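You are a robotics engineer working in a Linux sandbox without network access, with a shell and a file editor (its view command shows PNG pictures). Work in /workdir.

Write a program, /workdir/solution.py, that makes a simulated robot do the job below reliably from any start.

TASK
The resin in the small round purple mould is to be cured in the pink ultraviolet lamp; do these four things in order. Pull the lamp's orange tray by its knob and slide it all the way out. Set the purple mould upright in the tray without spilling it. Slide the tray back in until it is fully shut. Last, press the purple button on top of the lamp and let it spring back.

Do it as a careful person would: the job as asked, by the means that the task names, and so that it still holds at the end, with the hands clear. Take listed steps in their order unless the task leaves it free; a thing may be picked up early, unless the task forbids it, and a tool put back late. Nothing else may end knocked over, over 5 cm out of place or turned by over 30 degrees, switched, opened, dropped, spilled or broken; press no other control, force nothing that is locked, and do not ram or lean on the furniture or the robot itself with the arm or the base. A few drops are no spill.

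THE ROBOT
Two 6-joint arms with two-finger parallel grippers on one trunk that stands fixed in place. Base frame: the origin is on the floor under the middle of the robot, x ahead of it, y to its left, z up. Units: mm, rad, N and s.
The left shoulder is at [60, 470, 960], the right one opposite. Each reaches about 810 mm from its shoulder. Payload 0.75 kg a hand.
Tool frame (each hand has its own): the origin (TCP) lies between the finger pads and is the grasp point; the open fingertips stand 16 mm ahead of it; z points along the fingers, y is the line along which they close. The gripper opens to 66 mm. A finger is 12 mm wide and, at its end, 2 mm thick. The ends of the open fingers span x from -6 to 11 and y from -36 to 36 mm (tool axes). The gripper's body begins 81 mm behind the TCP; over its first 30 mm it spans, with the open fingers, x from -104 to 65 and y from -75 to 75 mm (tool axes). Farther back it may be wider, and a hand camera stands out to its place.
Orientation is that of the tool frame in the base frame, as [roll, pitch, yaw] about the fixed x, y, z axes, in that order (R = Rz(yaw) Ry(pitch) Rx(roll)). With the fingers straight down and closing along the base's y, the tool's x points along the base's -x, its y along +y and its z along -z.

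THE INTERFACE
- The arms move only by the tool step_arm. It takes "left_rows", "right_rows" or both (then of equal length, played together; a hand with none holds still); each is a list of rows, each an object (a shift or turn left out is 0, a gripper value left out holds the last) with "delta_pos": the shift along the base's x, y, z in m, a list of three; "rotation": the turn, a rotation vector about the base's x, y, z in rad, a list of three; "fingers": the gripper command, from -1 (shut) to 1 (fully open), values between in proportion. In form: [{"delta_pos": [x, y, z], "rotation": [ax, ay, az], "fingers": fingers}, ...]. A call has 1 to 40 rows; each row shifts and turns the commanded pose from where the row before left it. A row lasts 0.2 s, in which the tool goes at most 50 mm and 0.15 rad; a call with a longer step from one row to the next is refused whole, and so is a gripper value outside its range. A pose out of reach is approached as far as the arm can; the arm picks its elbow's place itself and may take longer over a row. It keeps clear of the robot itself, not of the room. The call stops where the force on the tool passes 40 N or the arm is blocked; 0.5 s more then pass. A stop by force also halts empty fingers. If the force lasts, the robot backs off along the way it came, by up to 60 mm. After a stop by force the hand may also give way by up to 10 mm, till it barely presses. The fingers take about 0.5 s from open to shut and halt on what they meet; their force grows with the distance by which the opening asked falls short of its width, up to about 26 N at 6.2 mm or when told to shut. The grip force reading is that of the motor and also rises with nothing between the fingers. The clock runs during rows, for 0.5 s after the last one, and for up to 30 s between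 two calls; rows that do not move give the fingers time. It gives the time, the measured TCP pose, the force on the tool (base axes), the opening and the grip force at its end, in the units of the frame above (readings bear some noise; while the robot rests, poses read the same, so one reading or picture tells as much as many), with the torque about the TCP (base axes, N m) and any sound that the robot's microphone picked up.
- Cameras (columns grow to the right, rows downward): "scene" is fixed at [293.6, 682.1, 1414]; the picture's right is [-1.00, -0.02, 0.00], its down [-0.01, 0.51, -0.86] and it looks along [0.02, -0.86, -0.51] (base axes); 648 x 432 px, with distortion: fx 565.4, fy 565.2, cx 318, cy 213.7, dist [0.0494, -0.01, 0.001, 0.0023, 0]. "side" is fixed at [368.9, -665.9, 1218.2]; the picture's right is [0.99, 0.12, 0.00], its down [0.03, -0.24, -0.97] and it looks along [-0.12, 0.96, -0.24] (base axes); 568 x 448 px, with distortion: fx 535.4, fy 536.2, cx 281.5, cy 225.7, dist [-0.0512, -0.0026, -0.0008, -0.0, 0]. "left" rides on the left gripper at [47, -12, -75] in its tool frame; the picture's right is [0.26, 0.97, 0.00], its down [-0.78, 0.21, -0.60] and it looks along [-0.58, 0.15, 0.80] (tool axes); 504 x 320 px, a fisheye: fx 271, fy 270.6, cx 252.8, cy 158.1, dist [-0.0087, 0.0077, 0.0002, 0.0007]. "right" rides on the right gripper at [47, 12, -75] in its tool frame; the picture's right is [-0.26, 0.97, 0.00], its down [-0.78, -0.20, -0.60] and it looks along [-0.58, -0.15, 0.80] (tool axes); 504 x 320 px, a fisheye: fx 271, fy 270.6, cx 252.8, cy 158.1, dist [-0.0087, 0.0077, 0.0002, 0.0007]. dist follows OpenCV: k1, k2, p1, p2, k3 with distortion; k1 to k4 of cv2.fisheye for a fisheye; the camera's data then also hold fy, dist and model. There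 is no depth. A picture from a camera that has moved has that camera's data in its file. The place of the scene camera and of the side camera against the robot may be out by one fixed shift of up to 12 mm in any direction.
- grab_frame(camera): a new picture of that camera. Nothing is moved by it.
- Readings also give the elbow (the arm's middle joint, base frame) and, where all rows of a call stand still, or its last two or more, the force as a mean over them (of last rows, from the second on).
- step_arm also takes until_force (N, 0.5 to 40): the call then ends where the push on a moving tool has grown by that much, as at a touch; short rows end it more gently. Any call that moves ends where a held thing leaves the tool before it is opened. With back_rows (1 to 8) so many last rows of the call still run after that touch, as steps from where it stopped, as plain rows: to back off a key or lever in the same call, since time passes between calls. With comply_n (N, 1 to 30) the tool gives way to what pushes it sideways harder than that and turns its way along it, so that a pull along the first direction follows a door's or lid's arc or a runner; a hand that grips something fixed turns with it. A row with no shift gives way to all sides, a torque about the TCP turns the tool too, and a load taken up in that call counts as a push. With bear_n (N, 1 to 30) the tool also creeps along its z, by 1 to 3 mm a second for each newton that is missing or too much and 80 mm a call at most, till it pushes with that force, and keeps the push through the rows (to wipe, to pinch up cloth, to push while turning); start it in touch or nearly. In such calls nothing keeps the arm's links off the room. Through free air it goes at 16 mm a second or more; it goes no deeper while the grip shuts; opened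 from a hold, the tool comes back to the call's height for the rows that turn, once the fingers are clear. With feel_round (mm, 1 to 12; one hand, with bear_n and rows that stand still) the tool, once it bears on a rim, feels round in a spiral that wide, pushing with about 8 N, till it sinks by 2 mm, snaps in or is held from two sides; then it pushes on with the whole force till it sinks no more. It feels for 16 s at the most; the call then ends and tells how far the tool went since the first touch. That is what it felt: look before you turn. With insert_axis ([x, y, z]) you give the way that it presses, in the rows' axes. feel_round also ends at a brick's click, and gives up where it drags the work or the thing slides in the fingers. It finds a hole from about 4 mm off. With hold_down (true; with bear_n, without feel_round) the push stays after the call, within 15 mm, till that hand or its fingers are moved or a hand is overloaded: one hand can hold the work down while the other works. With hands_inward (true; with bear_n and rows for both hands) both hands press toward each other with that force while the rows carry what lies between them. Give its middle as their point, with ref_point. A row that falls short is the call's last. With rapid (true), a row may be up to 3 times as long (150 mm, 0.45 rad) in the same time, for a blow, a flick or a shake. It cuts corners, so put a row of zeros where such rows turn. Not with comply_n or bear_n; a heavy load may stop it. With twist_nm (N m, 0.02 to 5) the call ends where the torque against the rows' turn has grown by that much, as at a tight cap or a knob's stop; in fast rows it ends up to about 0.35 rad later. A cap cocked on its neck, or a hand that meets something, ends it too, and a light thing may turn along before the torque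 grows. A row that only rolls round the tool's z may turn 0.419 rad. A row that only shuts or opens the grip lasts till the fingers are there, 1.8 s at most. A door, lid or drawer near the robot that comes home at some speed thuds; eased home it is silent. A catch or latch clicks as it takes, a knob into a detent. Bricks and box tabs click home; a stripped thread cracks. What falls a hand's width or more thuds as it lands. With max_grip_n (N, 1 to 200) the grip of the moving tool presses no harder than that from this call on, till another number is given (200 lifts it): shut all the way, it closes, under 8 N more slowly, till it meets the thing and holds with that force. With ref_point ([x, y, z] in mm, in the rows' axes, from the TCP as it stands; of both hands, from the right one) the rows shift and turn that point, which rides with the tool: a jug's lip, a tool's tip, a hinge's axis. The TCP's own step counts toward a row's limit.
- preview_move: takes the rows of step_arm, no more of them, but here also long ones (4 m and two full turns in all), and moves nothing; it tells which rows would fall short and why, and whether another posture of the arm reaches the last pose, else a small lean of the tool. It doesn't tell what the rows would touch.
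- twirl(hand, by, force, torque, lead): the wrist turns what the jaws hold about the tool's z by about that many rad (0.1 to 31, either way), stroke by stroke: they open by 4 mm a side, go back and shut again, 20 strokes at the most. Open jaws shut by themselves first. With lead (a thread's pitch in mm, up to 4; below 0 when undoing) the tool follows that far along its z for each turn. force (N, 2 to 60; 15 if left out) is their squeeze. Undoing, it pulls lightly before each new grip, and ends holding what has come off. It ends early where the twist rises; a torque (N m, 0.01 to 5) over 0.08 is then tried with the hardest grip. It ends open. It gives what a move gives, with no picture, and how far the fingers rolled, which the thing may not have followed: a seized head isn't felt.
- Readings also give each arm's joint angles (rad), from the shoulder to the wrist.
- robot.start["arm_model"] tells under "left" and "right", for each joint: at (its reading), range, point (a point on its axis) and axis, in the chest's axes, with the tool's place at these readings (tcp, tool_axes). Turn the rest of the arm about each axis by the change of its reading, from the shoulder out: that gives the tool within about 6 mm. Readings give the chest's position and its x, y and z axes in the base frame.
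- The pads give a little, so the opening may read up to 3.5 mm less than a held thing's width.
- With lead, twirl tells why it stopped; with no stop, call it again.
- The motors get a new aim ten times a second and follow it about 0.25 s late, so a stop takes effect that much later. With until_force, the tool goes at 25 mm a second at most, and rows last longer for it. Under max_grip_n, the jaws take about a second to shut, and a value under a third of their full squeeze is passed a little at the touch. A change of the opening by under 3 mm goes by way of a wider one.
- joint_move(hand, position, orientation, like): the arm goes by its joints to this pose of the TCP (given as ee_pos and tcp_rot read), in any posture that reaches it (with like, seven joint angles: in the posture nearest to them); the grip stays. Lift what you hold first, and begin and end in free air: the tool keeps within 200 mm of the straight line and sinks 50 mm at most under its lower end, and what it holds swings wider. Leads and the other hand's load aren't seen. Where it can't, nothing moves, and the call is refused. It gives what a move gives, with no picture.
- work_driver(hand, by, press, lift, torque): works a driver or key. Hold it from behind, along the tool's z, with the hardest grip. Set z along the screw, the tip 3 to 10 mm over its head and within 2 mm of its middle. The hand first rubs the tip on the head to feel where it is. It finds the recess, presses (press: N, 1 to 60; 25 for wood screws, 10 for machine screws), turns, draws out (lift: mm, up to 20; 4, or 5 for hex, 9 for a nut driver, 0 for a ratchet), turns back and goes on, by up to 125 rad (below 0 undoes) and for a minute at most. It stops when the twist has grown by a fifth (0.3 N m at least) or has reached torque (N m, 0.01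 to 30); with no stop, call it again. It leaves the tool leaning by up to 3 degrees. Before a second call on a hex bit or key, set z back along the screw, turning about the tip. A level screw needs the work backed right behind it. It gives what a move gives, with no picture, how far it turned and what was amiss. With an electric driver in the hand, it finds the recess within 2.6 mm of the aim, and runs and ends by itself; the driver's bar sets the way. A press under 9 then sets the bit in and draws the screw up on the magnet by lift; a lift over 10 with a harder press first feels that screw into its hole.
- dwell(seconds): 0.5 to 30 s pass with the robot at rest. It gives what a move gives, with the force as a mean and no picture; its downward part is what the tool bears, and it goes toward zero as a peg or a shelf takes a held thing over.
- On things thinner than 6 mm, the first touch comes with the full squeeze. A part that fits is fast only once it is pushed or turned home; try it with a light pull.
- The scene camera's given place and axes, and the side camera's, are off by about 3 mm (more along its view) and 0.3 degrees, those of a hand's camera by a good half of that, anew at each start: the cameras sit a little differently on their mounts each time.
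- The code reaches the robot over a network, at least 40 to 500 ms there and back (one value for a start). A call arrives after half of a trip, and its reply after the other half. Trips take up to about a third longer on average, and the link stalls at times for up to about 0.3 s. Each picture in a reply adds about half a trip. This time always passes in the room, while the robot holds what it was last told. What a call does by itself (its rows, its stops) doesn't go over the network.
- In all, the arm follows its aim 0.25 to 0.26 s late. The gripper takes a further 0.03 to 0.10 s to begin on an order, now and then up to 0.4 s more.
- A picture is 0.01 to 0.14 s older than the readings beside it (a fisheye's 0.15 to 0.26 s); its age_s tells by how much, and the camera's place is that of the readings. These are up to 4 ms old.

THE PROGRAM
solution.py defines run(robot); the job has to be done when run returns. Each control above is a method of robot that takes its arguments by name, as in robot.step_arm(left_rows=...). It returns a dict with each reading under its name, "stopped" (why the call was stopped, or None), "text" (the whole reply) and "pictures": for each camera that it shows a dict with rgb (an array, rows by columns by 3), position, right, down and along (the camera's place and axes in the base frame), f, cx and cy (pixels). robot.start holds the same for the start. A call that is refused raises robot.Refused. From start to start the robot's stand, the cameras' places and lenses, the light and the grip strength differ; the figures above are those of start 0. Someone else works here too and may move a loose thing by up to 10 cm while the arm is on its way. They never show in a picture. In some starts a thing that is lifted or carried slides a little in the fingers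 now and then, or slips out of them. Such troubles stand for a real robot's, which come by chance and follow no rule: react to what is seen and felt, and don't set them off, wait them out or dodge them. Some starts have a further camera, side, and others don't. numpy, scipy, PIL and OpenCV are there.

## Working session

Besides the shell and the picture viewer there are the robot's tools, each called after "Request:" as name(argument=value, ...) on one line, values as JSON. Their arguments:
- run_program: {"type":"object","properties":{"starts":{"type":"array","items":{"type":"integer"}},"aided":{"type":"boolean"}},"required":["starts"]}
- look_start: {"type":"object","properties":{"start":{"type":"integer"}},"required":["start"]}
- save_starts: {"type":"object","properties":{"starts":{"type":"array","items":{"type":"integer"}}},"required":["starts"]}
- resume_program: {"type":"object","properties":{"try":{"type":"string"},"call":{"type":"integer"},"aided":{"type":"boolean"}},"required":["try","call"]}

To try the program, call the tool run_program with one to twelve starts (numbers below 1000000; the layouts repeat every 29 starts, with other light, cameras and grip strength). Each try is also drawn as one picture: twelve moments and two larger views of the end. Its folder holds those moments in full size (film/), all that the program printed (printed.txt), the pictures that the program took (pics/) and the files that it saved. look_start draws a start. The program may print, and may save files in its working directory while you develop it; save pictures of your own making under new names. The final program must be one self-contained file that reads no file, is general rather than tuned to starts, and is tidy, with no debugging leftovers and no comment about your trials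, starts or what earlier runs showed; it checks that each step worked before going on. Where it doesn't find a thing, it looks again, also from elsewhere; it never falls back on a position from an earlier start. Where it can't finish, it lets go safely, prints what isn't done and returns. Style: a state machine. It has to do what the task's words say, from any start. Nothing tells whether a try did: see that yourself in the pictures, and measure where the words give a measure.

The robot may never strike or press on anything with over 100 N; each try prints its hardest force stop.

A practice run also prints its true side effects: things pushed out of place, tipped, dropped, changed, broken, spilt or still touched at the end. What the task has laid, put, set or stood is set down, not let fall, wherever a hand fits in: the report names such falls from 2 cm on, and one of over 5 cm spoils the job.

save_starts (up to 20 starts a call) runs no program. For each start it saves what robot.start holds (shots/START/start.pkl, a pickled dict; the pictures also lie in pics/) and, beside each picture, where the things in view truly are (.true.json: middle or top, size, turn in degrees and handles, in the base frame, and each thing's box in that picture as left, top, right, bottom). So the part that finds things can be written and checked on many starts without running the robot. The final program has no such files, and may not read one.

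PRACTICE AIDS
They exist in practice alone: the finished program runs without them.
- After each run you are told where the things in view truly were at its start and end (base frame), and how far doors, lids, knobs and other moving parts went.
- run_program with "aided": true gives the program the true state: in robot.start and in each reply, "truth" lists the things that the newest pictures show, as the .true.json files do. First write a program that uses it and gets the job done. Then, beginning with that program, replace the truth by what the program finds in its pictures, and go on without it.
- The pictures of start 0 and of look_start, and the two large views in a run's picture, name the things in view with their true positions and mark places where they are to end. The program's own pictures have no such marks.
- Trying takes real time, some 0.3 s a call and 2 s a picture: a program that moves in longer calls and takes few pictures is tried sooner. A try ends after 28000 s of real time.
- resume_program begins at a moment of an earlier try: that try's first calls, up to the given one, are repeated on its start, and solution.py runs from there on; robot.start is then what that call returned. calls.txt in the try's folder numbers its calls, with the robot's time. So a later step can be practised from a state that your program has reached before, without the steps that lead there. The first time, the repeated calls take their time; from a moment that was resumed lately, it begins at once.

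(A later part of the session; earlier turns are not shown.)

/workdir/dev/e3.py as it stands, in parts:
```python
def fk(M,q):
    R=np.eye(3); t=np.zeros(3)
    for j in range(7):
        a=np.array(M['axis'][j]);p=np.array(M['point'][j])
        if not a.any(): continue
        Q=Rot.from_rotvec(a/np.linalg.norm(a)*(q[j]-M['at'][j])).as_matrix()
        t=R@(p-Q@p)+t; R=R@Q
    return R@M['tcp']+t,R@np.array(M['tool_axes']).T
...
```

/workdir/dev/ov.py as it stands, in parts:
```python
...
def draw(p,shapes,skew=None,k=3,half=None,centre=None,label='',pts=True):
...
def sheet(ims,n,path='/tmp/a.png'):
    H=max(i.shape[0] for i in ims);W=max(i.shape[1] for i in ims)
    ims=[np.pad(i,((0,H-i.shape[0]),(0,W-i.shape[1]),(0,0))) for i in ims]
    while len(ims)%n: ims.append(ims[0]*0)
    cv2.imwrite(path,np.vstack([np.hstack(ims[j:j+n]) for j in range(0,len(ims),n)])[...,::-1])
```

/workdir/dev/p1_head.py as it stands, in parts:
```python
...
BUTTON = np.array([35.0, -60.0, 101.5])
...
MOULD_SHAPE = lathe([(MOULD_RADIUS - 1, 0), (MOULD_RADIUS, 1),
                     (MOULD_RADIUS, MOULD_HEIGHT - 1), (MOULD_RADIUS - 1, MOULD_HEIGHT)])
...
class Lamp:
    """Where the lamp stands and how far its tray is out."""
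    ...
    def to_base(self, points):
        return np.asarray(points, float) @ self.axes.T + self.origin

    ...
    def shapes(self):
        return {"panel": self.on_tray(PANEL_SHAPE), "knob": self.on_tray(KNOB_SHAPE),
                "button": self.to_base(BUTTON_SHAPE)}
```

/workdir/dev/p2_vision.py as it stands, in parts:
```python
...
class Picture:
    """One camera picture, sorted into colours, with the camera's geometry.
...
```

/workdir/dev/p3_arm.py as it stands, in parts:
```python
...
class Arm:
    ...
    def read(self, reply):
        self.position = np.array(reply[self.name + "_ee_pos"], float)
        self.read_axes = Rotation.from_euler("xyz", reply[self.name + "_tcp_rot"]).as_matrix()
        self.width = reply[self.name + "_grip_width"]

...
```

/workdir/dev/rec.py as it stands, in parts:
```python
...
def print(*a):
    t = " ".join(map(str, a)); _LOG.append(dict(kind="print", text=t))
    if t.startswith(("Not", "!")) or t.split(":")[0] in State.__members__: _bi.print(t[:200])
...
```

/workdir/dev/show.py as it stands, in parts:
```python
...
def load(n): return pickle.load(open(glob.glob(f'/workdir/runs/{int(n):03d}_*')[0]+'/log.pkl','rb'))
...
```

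Request:
run_program(starts=[0,41])

```text
start 0: the program ran to its end; ended at 194 s after 144 calls; force stops 0; side effects: none; picture: runs/007_start0/film.png
truly, at the start (base frame, mm): ultraviolet lamp drawer middle [481.0, 120.0, 884.0], slid to 30.0 (shut 0.0, open 110.0); charm mould middle [355.0, -80.0, 869.0], turned -90.0 degrees; ultraviolet lamp tray top [490.0, 120.0, 876.0], turned -90.0 degrees; ultraviolet lamp key middle [500.0, 60.0, 958.0], slid to -0.0 (shut 0.0, open 3.0); curing cabinet dial middle [401.0, 370.0, 940.0], turned to 0.0 degrees (shut 0.0, open 90.0); coaster mould middle [355.0, 285.0, 871.0], turned -90.0 degrees; lid middle [360.0, -340.0, 973.0], turned -90.0 degrees; ultraviolet lamp middle [540.0, 120.0, 907.0], turned -90.0 degrees; bottle warmer dial middle [441.0, -262.0, 891.0], turned to 0.0 degrees (shut 0.0, open 90.0); ultraviolet resin bottle middle [360.0, -340.0, 919.0], turned -90.0 degrees; bottle warmer middle [530.0, -200.0, 902.0], turned -90.0 degrees; curing cabinet door middle [403.0, 533.0, 974.0], turned to 0.0 degrees (shut 0.0, open 105.0); curing cabinet middle [540.0, 500.0, 970.0], turned -90.0 degrees
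truly, at the end (base frame, mm): ultraviolet lamp drawer middle [481.0, 120.0, 884.0], slid to 30.0 (shut 0.0, open 110.0); charm mould middle [355.0, -80.0, 869.0], turned -90.0 degrees; ultraviolet lamp tray top [490.0, 120.0, 876.0], turned -90.0 degrees; ultraviolet lamp key middle [500.0, 60.0, 958.0], slid to -0.0 (shut 0.0, open 3.0); lid middle [360.0, -340.0, 973.0], turned -90.0 degrees; ultraviolet resin bottle middle [360.0, -340.0, 919.0], turned -90.0 degrees; ultraviolet lamp middle [540.0, 120.0, 907.0], turned -90.0 degrees; coaster mould middle [355.0, 285.0, 871.0], turned -90.0 degrees; bottle warmer dial middle [441.0, -262.0, 891.0], turned to 0.0 degrees (shut 0.0, open 90.0); bottle warmer middle [530.0, -200.0, 902.0], turned -90.0 degrees; curing cabinet dial middle [401.0, 370.0, 940.0], turned to 0.0 degrees (shut 0.0, open 90.0); resin pump middle [597.0, -490.0, 1096.0], slid to -0.0 (shut 0.0, open 30.0); resin pump jug middle [639.0, -490.0, 953.0], turned -90.0 degrees; ultraviolet lamp cord middle [728.0, 50.0, 895.0]
truly, parts that move: ultraviolet lamp drawer slides from 0 (shut) to 110 (open) mm: 30 at the start, 30 to 30 on the way, 30 at the end; ultraviolet lamp key slides from 0 (shut) to 3 (open) mm: -0 at the start, -0 to -0 on the way, -0 at the end; curing cabinet dial turns from 0 (shut) to 90 (open) degrees: 0 at the start, 0 to 0 on the way, 0 at the end; bottle warmer dial turns from 0 (shut) to 90 (open) degrees: 0 at the start, 0 to 0 on the way, 0 at the end; curing cabinet door turns from 0 (shut) to 105 (open) degrees: 0 at the start, 0 to 0 on the way, 0 at the end; resin pump slides from 0 (shut) to 30 (open) mm: -0 at the start, -0 to -0 on the way, -0 at the end

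start 41: the program ran to its end; ended at 178 s after 144 calls; force stops 0; side effects: none; picture: runs/007_start41/film.png
truly, at the start (base frame, mm): ultraviolet lamp drawer middle [481.0, 120.0, 884.0], slid to 30.0 (shut 0.0, open 110.0); charm mould middle [355.0, -80.0, 869.0], turned -90.0 degrees; ultraviolet lamp tray top [490.0, 120.0, 876.0], turned -90.0 degrees; ultraviolet lamp key middle [500.0, 60.0, 958.0], slid to -0.0 (shut 0.0, open 3.0); curing cabinet dial middle [401.0, 370.0, 940.0], turned to 0.0 degrees (shut 0.0, open 90.0); coaster mould middle [355.0, 285.0, 871.0], turned -90.0 degrees; lid middle [360.0, -340.0, 973.0], turned -90.0 degrees; ultraviolet lamp middle [540.0, 120.0, 907.0], turned -90.0 degrees; bottle warmer dial middle [441.0, -262.0, 891.0], turned to 0.0 degrees (shut 0.0, open 90.0); ultraviolet resin bottle middle [360.0, -340.0, 919.0], turned -90.0 degrees; bottle warmer middle [530.0, -200.0, 902.0], turned -90.0 degrees; curing cabinet door middle [403.0, 533.0, 974.0], turned to 0.0 degrees (shut 0.0, open 105.0); curing cabinet middle [540.0, 500.0, 970.0], turned -90.0 degrees
truly, at the end (base frame, mm): ultraviolet lamp drawer middle [481.0, 120.0, 884.0], slid to 30.0 (shut 0.0, open 110.0); charm mould middle [355.0, -80.0, 869.0], turned -90.0 degrees; ultraviolet lamp tray top [490.0, 120.0, 876.0], turned -90.0 degrees; ultraviolet lamp key middle [500.0, 60.0, 958.0], slid to -0.0 (shut 0.0, open 3.0); lid middle [360.0, -340.0, 973.0], turned -90.0 degrees; ultraviolet resin bottle middle [360.0, -340.0, 919.0], turned -90.0 degrees; ultraviolet lamp middle [540.0, 120.0, 907.0], turned -90.0 degrees; coaster mould middle [355.0, 285.0, 871.0], turned -90.0 degrees; bottle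 warmer dial middle [441.0, -262.0, 891.0], turned to 0.0 degrees (shut 0.0, open 90.0); bottle warmer middle [530.0, -200.0, 902.0], turned -90.0 degrees; curing cabinet dial middle [401.0, 370.0, 940.0], turned to 0.0 degrees (shut 0.0, open 90.0); resin pump middle [597.0, -490.0, 1096.0], slid to -0.0 (shut 0.0, open 30.0); resin pump jug middle [639.0, -490.0, 953.0], turned -90.0 degrees; ultraviolet lamp cord middle [728.0, 50.0, 895.0]
truly, parts that move: ultraviolet lamp drawer slides from 0 (shut) to 110 (open) mm: 30 at the start, 30 to 30 on the way, 30 at the end; ultraviolet lamp key slides from 0 (shut) to 3 (open) mm: -0 at the start, -0 to -0 on the way, -0 at the end; curing cabinet dial turns from 0 (shut) to 90 (open) degrees: 0 at the start, 0 to 0 on the way, 0 at the end; bottle warmer dial turns from 0 (shut) to 90 (open) degrees: 0 at the start, 0 to 0 on the way, 0 at the end; curing cabinet door turns from 0 (shut) to 105 (open) degrees: 0 at the start, 0 to 0 on the way, 0 at the end; resin pump slides from 0 (shut) to 30 (open) mm: -0 at the start, -0 to -0 on the way, -0 at the end
```

```bash
cd /workdir; python -c "import matplotlib; print(matplotlib.__version__)"; cat > dev/plot.py <<'E'
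import numpy as np, cv2
def panel(series,title,W=420,H=300,lines=True):
    im=np.full((H,W,3),255,'u1'); A=np.vstack([np.c_[x,y] for x,y,_ in series]); lo,hi=A.min(0),A.max(0); pad=(hi-lo)*.05+1e-6; lo-=pad; hi+=pad
    P=lambda x,y:np.int32(np.c_[(np.array(x)-lo[0])/(hi[0]-lo[0])*(W-40)+35,(hi[1]-np.array(y))/(hi[1]-lo[1])*(H-40)+20])
    for k in(0,1):
        st=10**np.floor(np.log10((hi[k]-lo[k])/3)); st*=[1,2,5,10][np.searchsorted([1.5,3.5,7.5],(hi[k]-lo[k])/6/st)]
        for v in np.arange(np.ceil(lo[k]/st),hi[k]/st)*st:
            p=P([v,v],[lo[1],hi[1]]) if k==0 else P([lo[0],hi[0]],[v,v]); cv2.polylines(im,[p],0,(225,225,225)); cv2.putText(im,'%g'%round(v,3),(int(p[0,0])-(8 if k==0 else 33),int(p[0,1])+(13 if k==0 else 4)),0,.35,(0,0,0))
    for x,y,c in series:
        p=P(x,y)
        if lines: cv2.polylines(im,[p],0,c,1,cv2.LINE_AA)
        for u in p: cv2.circle(im,tuple(map(int,u)),2,c,-1)
    cv2.putText(im,title,(40,14),0,.45,(0,0,0)); return im
def grid(ims,n,path='/tmp/a.png'): cv2.imwrite(path,np.vstack([np.hstack(ims[j:j+n]) for j in range(0,len(ims),n)]))
E
cat > /tmp/t4.py <<'E'
import sys,pickle; sys.path.insert(0,'/workdir/dev'); from plot import *
D=[pickle.load(open(f'/workdir/runs/007_start{s}/log.pkl','rb')) for s in(0,41)]
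ims=[];C=[(255,0,0),(0,0,255)]
Q=[(np.array([d[2] for d in L]),np.array([d[3] for d in L])) for L in D]
for j in(0,1,3,4,5,6): ims.append(panel([(qc[:64,j]-qc[0,j],q[:64,j]-qc[0,j],c) for (qc,q),c in zip(Q,C)],f'j{j} q vs cmd'))
for j in(0,1,3,4,5,6): ims.append(panel([(np.diff(q[63:,j]),(qc-q)[64:,j],c) for (qc,q),c in zip(Q,C)],f'j{j} e vs dq',lines=False))
grid(ims,3)
np.set_printoptions(precision=2,suppress=True,linewidth=200,sign=' ',floatmode='fixed')
for i in range(64,82): print(D[0][i][1],'%.0f'%(Q[0][0][i,1]-Q[0][0][i-1,1]),(Q[0][0]-Q[0][1])[i,[0,1,3,4,5,6]],(Q[1][0]-Q[1][1])[i,[0,1,3,4,5,6]])
E
python /tmp/t4.py
```

```text
2 -4 [-0.17 -2.80  1.15 -0.11 -0.45 -0.11] [-0.51 -2.86  0.86  0.41 -0.40 -0.28]
2 4 [-0.01 -0.01  0.80  0.57  0.57 -0.29] [-0.06 -0.18  0.91  1.02  0.51  0.22]
4 -4 [-0.17 -2.57  0.86  0.00 -0.05 -0.11] [-0.40 -2.46  0.46  0.29 -0.11  0.00]
4 4 [-0.01 -0.01  0.68  0.57  0.80 -0.18] [-0.29 -0.18  0.91  0.91  0.28 -0.01]
12 -4 [-0.28 -2.57  0.46  0.18  0.18 -0.40] [-0.40 -2.80  0.81  0.52 -0.28 -0.17]
12 4 [-0.01 -0.29  0.80  0.51  0.68 -0.46] [-0.18 -0.06  0.97  0.80  0.39  0.11]
1 -2 [-0.29 -2.18  0.40  0.17  0.06 -0.29] [-0.46 -2.01  0.51  0.29 -0.29 -0.17]
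1 2 [-0.18 -0.35  0.97  0.80  0.68 -0.69] [-0.41 -0.35  1.48  0.91 -0.01  0.11]
4 -2 [-0.29 -2.29  0.17  0.29  0.17 -0.40] [-0.46 -2.29  0.80  0.17 -0.40 -0.29]
4 2 [-0.06 -0.35  1.08  0.57  0.45 -0.46] [-0.18 -0.35  1.37  1.02  0.11 -0.06]
1 -1 [-0.26 -1.35  0.66  0.20 -0.15 -0.26] [-0.49 -1.35  0.37  0.71 -0.32 -0.09]
1 -1 [-0.17 -2.29  0.69  0.29 -0.00 -0.17] [-0.46 -2.29  0.57  0.29 -0.40 -0.00]
1 -1 [-0.08 -2.66  0.49  0.20  0.26 -0.20] [-0.37 -2.49  0.37  0.37 -0.03  0.14]
1 -1 [-0.17 -2.86  0.75  0.29 -0.05 -0.45] [-0.40 -2.80  0.98  0.29 -0.40 -0.17]
1 1 [ 0.09 -1.86  0.66  0.49  0.95 -0.37] [-0.08 -1.86  1.46  0.78  0.32  0.43]
1 1 [-0.00 -0.86  0.57  0.57  0.86 -0.46] [-0.06 -0.86  1.37  0.69 -0.00  0.11]
1 1 [ 0.20 -0.38  1.06  0.48  0.88 -0.20] [-0.20 -0.38  1.57  0.77  0.02  0.02]
1 1 [ 0.11 -0.35  1.20  0.68  0.39 -0.06] [-0.06 -0.18  1.20  0.62  0.22 -0.06]Traceback (most recent call last):
  File "<string>", line 1, in <module>
    import matplotlib; print(matplotlib.__version__)
    ^^^^^^^^^^^^^^^^^
ModuleNotFoundError: No module named 'matplotlib'
```

View /tmp/a.png

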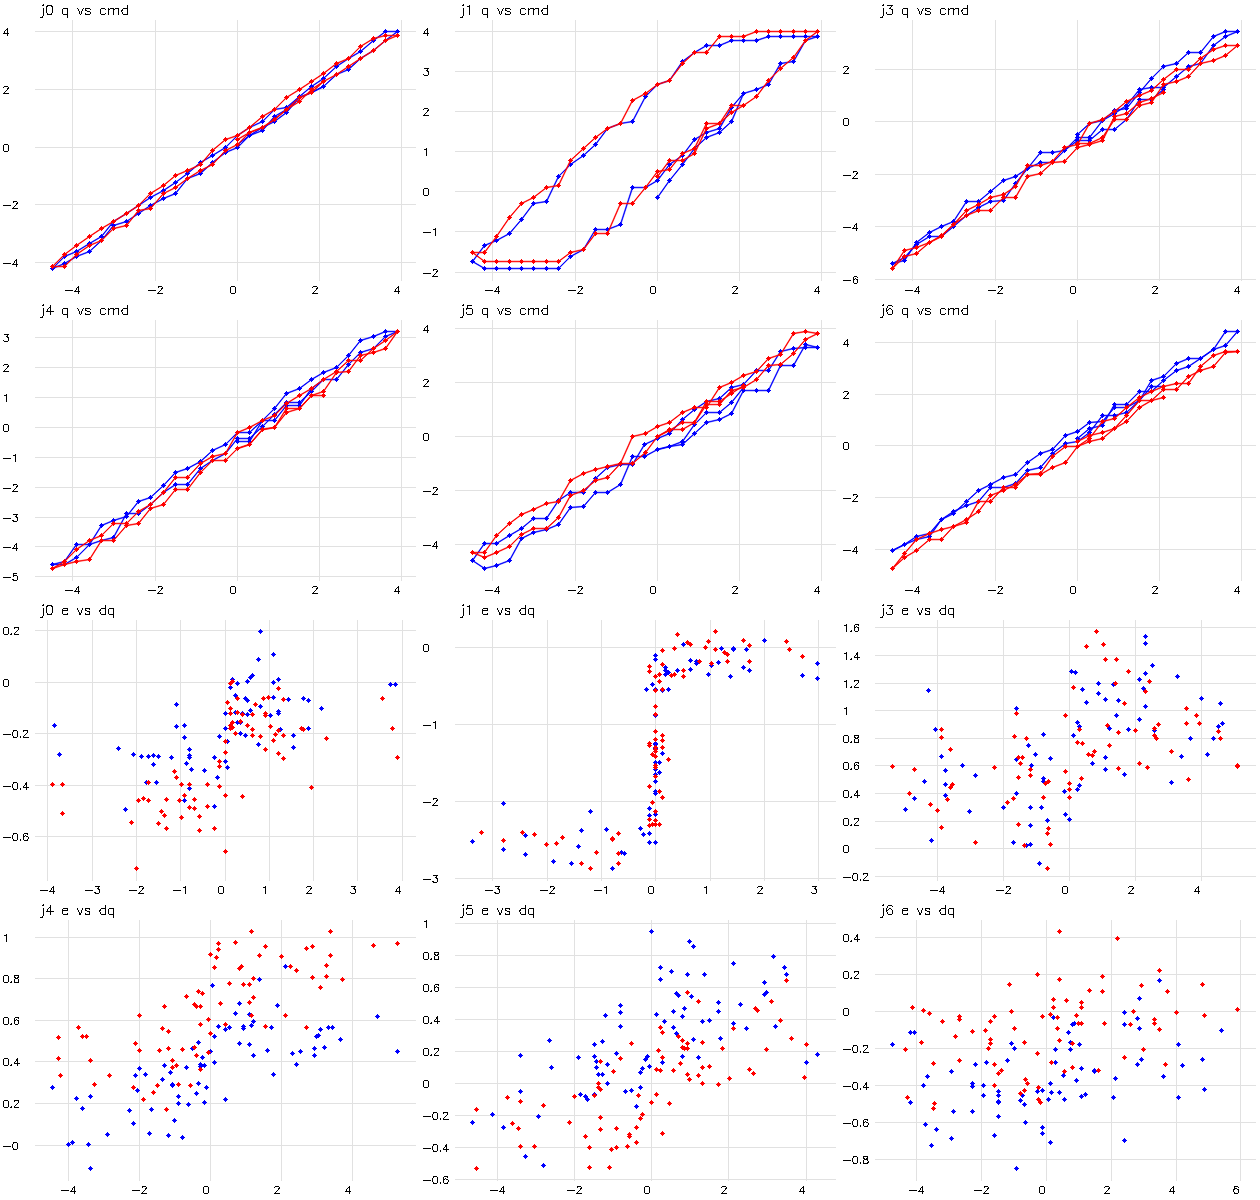

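```bash
cd /workdir; cat > /tmp/t5.py <<'E'
import sys,pickle; sys.path.insert(0,'/workdir/dev'); from plot import *; from kin import fk
from scipy.spatial.transform import Rotation as Rot
M=pickle.load(open('/workdir/shots/0/start.pkl','rb'))['arm_model']['left']
D=[pickle.load(open(f'/workdir/runs/007_start{s}/log.pkl','rb')) for s in(0,41)]
C=[(255,0,0),(0,0,255)]
Q=[(np.array([d[2] for d in L]),np.array([d[3] for d in L])) for L in D]
E=[]
for qc,q in Q:
    e=[];s=0;band=np.array([.13,1.2,0,.25,.18,.25,.08]);prev=qc[0];s=band.copy()
    for a,b in zip(qc,q):
        s=np.clip(s+a-prev,-band,band);prev=a
        b=b+s-[0,1.3,0,0,0,0,0]
        P,R,_=fk(M,np.radians(a));p,r,_=fk(M,np.radians(b)); e.append(np.r_[p-P,Rot.from_matrix(r@R.T).as_rotvec(degrees=True),(b-a)[[0,1,3,4,5,6]]])
    E.append(np.array(e))
    print(np.round(E[-1].std(0),2)); print(np.round(np.corrcoef(E[-1][:,6:].T),2))
grid([panel([(np.arange(64),e[:64,k],c) for e,c in zip(E,C)],'x y z rx ry rz j0 j1 j3 j4 j5 j6'.split()[k]) for k in range(12)],3)
E
python /tmp/t5.py
```

```text
[0.71 0.81 1.63 0.25 0.15 0.14 0.09 0.18 0.29 0.13 0.21 0.17]
[[ 1.   -0.23  0.16 -0.45  0.09  0.47]
 [-0.23  1.   -0.5   0.26  0.27 -0.15]
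 [ 0.16 -0.5   1.   -0.24 -0.46  0.32]
 [-0.45  0.26 -0.24  1.    0.06 -0.41]
 [ 0.09  0.27 -0.46  0.06  1.   -0.24]
 [ 0.47 -0.15  0.32 -0.41 -0.24  1.  ]]
[0.69 0.75 1.31 0.21 0.14 0.15 0.09 0.19 0.26 0.15 0.18 0.18]
[[ 1.   -0.2   0.13 -0.39  0.07  0.5 ]
 [-0.2   1.   -0.64  0.37  0.26 -0.25]
 [ 0.13 -0.64  1.   -0.35 -0.39  0.37]
 [-0.39  0.37 -0.35  1.   -0.06 -0.38]
 [ 0.07  0.26 -0.39 -0.06  1.   -0.01]
 [ 0.5  -0.25  0.37 -0.38 -0.01  1.  ]]
```

View /tmp/a.png

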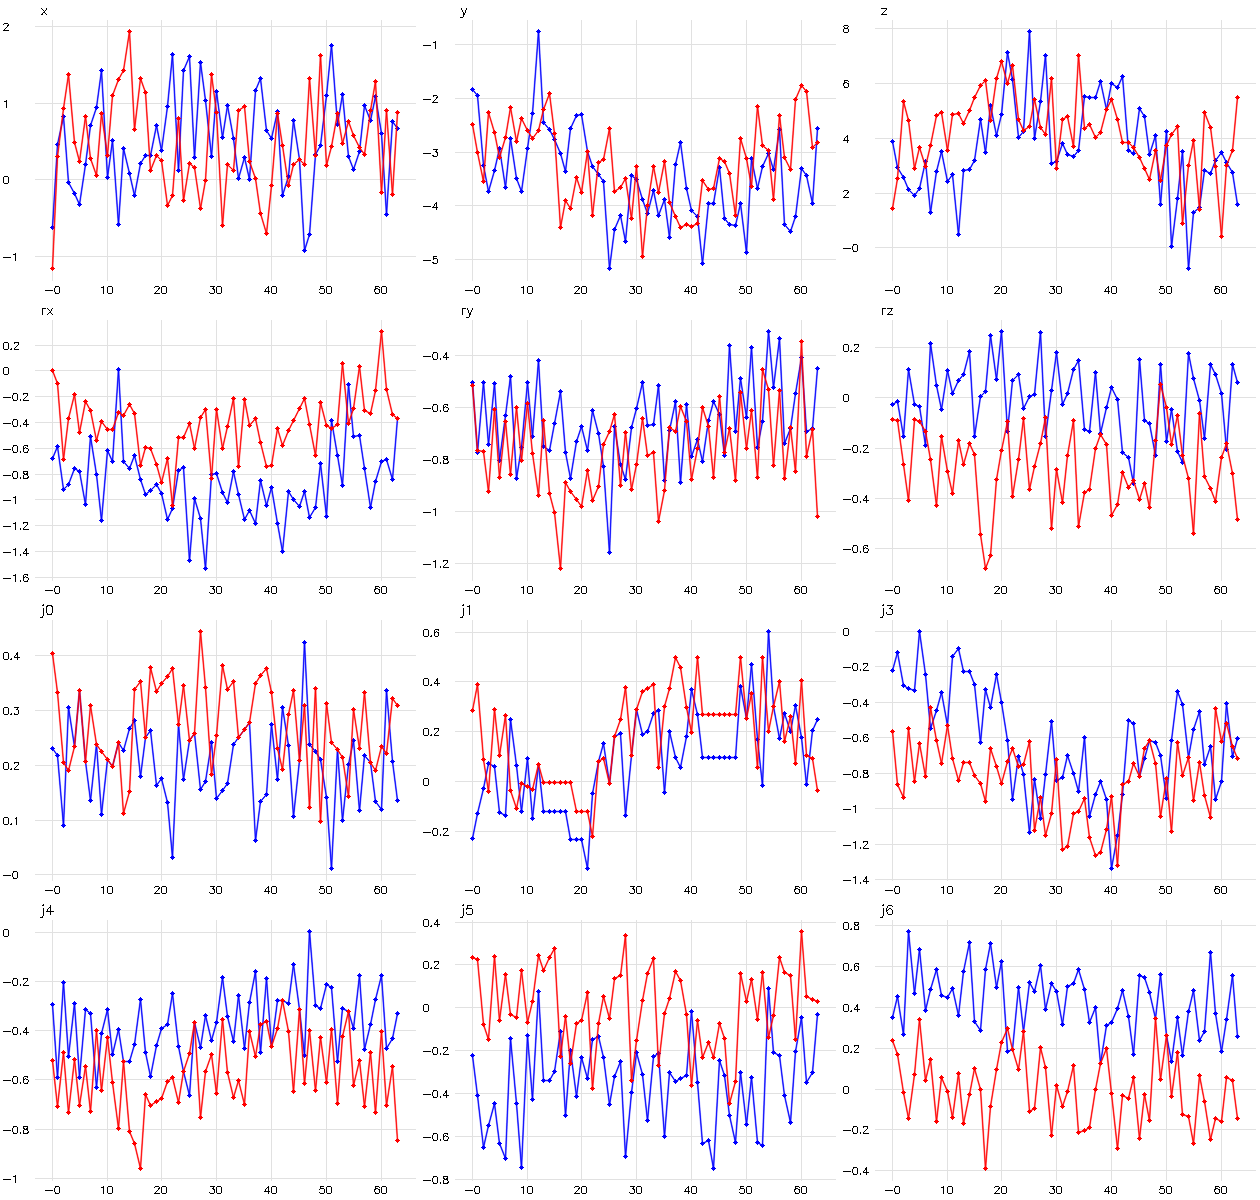

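```bash
cd /workdir; cat > /tmp/t6.py <<'E'
import sys,pickle; sys.path.insert(0,'/workdir/dev'); from lag import *; from plot import *
np.set_printoptions(precision=3,suppress=True,linewidth=220,sign=' ',floatmode='fixed')
L=load(5); S=L[0]['reply']; h='left'; M=S['arm_model'][h]
calls=[e for e in L if e['kind']=='step_arm' and 'left_rows' in e['args'] and e['n']<76]
def res(P0,rpy0,rnd,calls=calls):
    P=np.array(P0,float); R=Rot.from_euler('xyz',rpy0).as_matrix(); out=[]
    for e in calls:
        for x in e['args']['left_rows']:
            P=P+1000*np.array(x.get('delta_pos',[0,0,0])); R=Rot.from_rotvec(x.get('rotation',[0,0,0])).as_matrix()@R
        Pc,Rc=P,R
        if rnd: Pc=np.round(P); Rc=Rot.from_euler('xyz',np.round(Rot.from_matrix(R).as_euler('xyz'),2)).as_matrix()
        r=e['reply']; q=np.array(r[h+'_joint angles']); p,rr,J=fk(M,q)
        pr=np.array(r[h+'_ee_pos']); Rr=Rot.from_euler('xyz',r[h+'_tcp_rot']).as_matrix()
        out.append(np.degrees(np.linalg.solve(J,np.r_[Pc-pr,Rot.from_matrix(Rc@Rr.T).as_rotvec()])))
    return np.array(out)
from scipy.optimize import least_squares
x0=np.r_[S['left_ee_pos'],S['left_tcp_rot']]
def cost(x,rnd):
    e=res(x[:3],x[3:],rnd)[:,[0,2,3,4,5]]; return (e-e.mean(0)).ravel()
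x=least_squares(cost,x0,args=(0,),x_scale=[1,1,1,.005,.005,.005]).x; print(x0,x,cost(x,0).std(),cost(x0,0).std())
print(res(x[:3],x[3:],0).mean(0),res(x[:3],x[3:],0).std(0))
for rp in([np.pi,0,np.pi],[3.14,0,3.14],x0[3:],x[3:]): print(rp,cost(np.r_[x[:3],rp],0).std(),cost(np.r_[x[:3],rp],1).std())
E
python /tmp/t6.py; python - <<'E'
import pickle
for i in range(6):
    s=pickle.load(open(f'/workdir/shots/{i}/start.pkl','rb')); print(s['left_ee_pos'],s['left_tcp_rot'],s['right_ee_pos'],s['right_tcp_rot'],s['left_contact_force'])
E
```

```text
[ 291.100  201.800 1117.500    3.133   -0.007    3.140] [  291.740   202.984  1123.751     3.147     0.004     3.241] 0.319447904892722 0.9627676235075197
[-0.187 -1.409 -0.463 -0.038 -0.084  5.505] [ 0.170  1.117  0.506  0.245  0.320  0.250]
[3.141592653589793, 0, 3.141592653589793] 0.4887899319071396 0.5640891985219861
[3.14, 0, 3.14] 0.5421098646862347 0.5903254615237218
[ 3.133 -0.007  3.140] 1.0297252363380318 1.0732144161371193
[ 3.147  0.004  3.241] 0.319447904892722 0.38032663875540235
[291.1, 201.8, 1117.5] [3.133, -0.007, 3.14] [280.0, -76.4, 1136.4] [-3.131, -0.009, -3.14] [0.5, -1.1, 0.1]
[280.9, 73.5, 1115.8] [3.13, -0.005, -3.142] [260.7, -127.5, 1117.2] [-3.133, -0.007, 3.141] [-1.3, 0.6, -1.2]
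[261.8, 125.5, 1145.5] [3.133, -0.007, 3.14] [281.1, -74.0, 1116.4] [-3.131, -0.005, -3.14] [-0.2, -0.1, 1.0]
[302.1, 185.4, 1116.6] [3.133, -0.005, 3.141] [278.6, -81.3, 1138.4] [-3.129, -0.007, 3.142] [0.5, -0.1, 0.0]
[273.9, 97.4, 1117.2] [3.137, -0.005, 3.138] [260.7, -127.8, 1138.9] [-3.133, -0.002, -3.141] [-0.1, 0.7, -0.3]
[313.4, 165.4, 1117.1] [3.135, -0.007, 3.138] [276.4, -88.0, 1116.1] [-3.129, -0.005, -3.142] [1.0, 0.1, 0.5]
```

```bash
cd /workdir; cat >> dev/ov.py <<'E'
sys.path.insert(0,'/workdir/dev')
from show import load as runlog, f as fmt
def looks(n):
    """(index, where, Picture, entries that followed) for each picture of a run"""
    L=runlog(n) if not isinstance(n,str) else pickle.load(open(n+'/log.pkl','rb')); out=[]; last=L[0]['reply']
    for i,e in enumerate(L):
        if e['kind']=='step_arm' and 'reply' in e: last=e['reply']
        if e['kind']=='grab_frame':
            c=e['args']['camera']; shot=e['reply']['pictures'][c]; fits=[]
            for g in L[i+1:]:
                if g['kind'].startswith('fit'): fits.append(g)
                elif g['kind']!='print': break
            g=fits[0] if fits and 'survey' not in e['where'] else dict(skew=np.zeros(3),slack=4)
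            p=Picture(shot,np.array(last[c+'_ee_pos']),g['skew'],g['slack']) if c in('left','right') else Picture(shot)
            p.n=e['n']; p.cam=c; p.last=last; p.truth={t['name']:t for t in e['reply'].get('truth',[])}
            out.append((e['n'],e['where'],p,fits))
    return out
def shown(n,where,p,fits,k=1,**kw):
    for g in fits[::-1] if fits and fits[0]['kind']=='fit_lamp' else fits:
        r=g['result']
        if r and 'survey' not in where: return draw(p,Lamp(**r['thing']).shapes() if g['kind']=='fit_lamp' else {'mould':MOULD_SHAPE+r['thing']},r['skew'],k,label=f'{n} {where[-28:]}',**kw)
    return draw(p,{},None,k,label=f'{n} {where[-28:]}',**kw)
E
cat > /tmp/t.py <<'E'
exec(open('/workdir/dev/ov.py').read())
K=looks(5)
sheet([shown(*k) for k in K if k[0] in(26,28,32,45,60,64,70,83,106,108,120,124)],3)
ims=[]
for n,w,p,fits in K:
    if n in(13,103,106,108):
        r=fits[0]['result']; l=Lamp(**r['thing']); ims.append(draw(p,{'button':l.shapes()['button']},r['skew'],8,24,l.to_base(BUTTON-[0,0,3]),str(n)))
sheet(ims,4,'/tmp/b.png')
E
python /tmp/t.py
```

```text
(no output)
```

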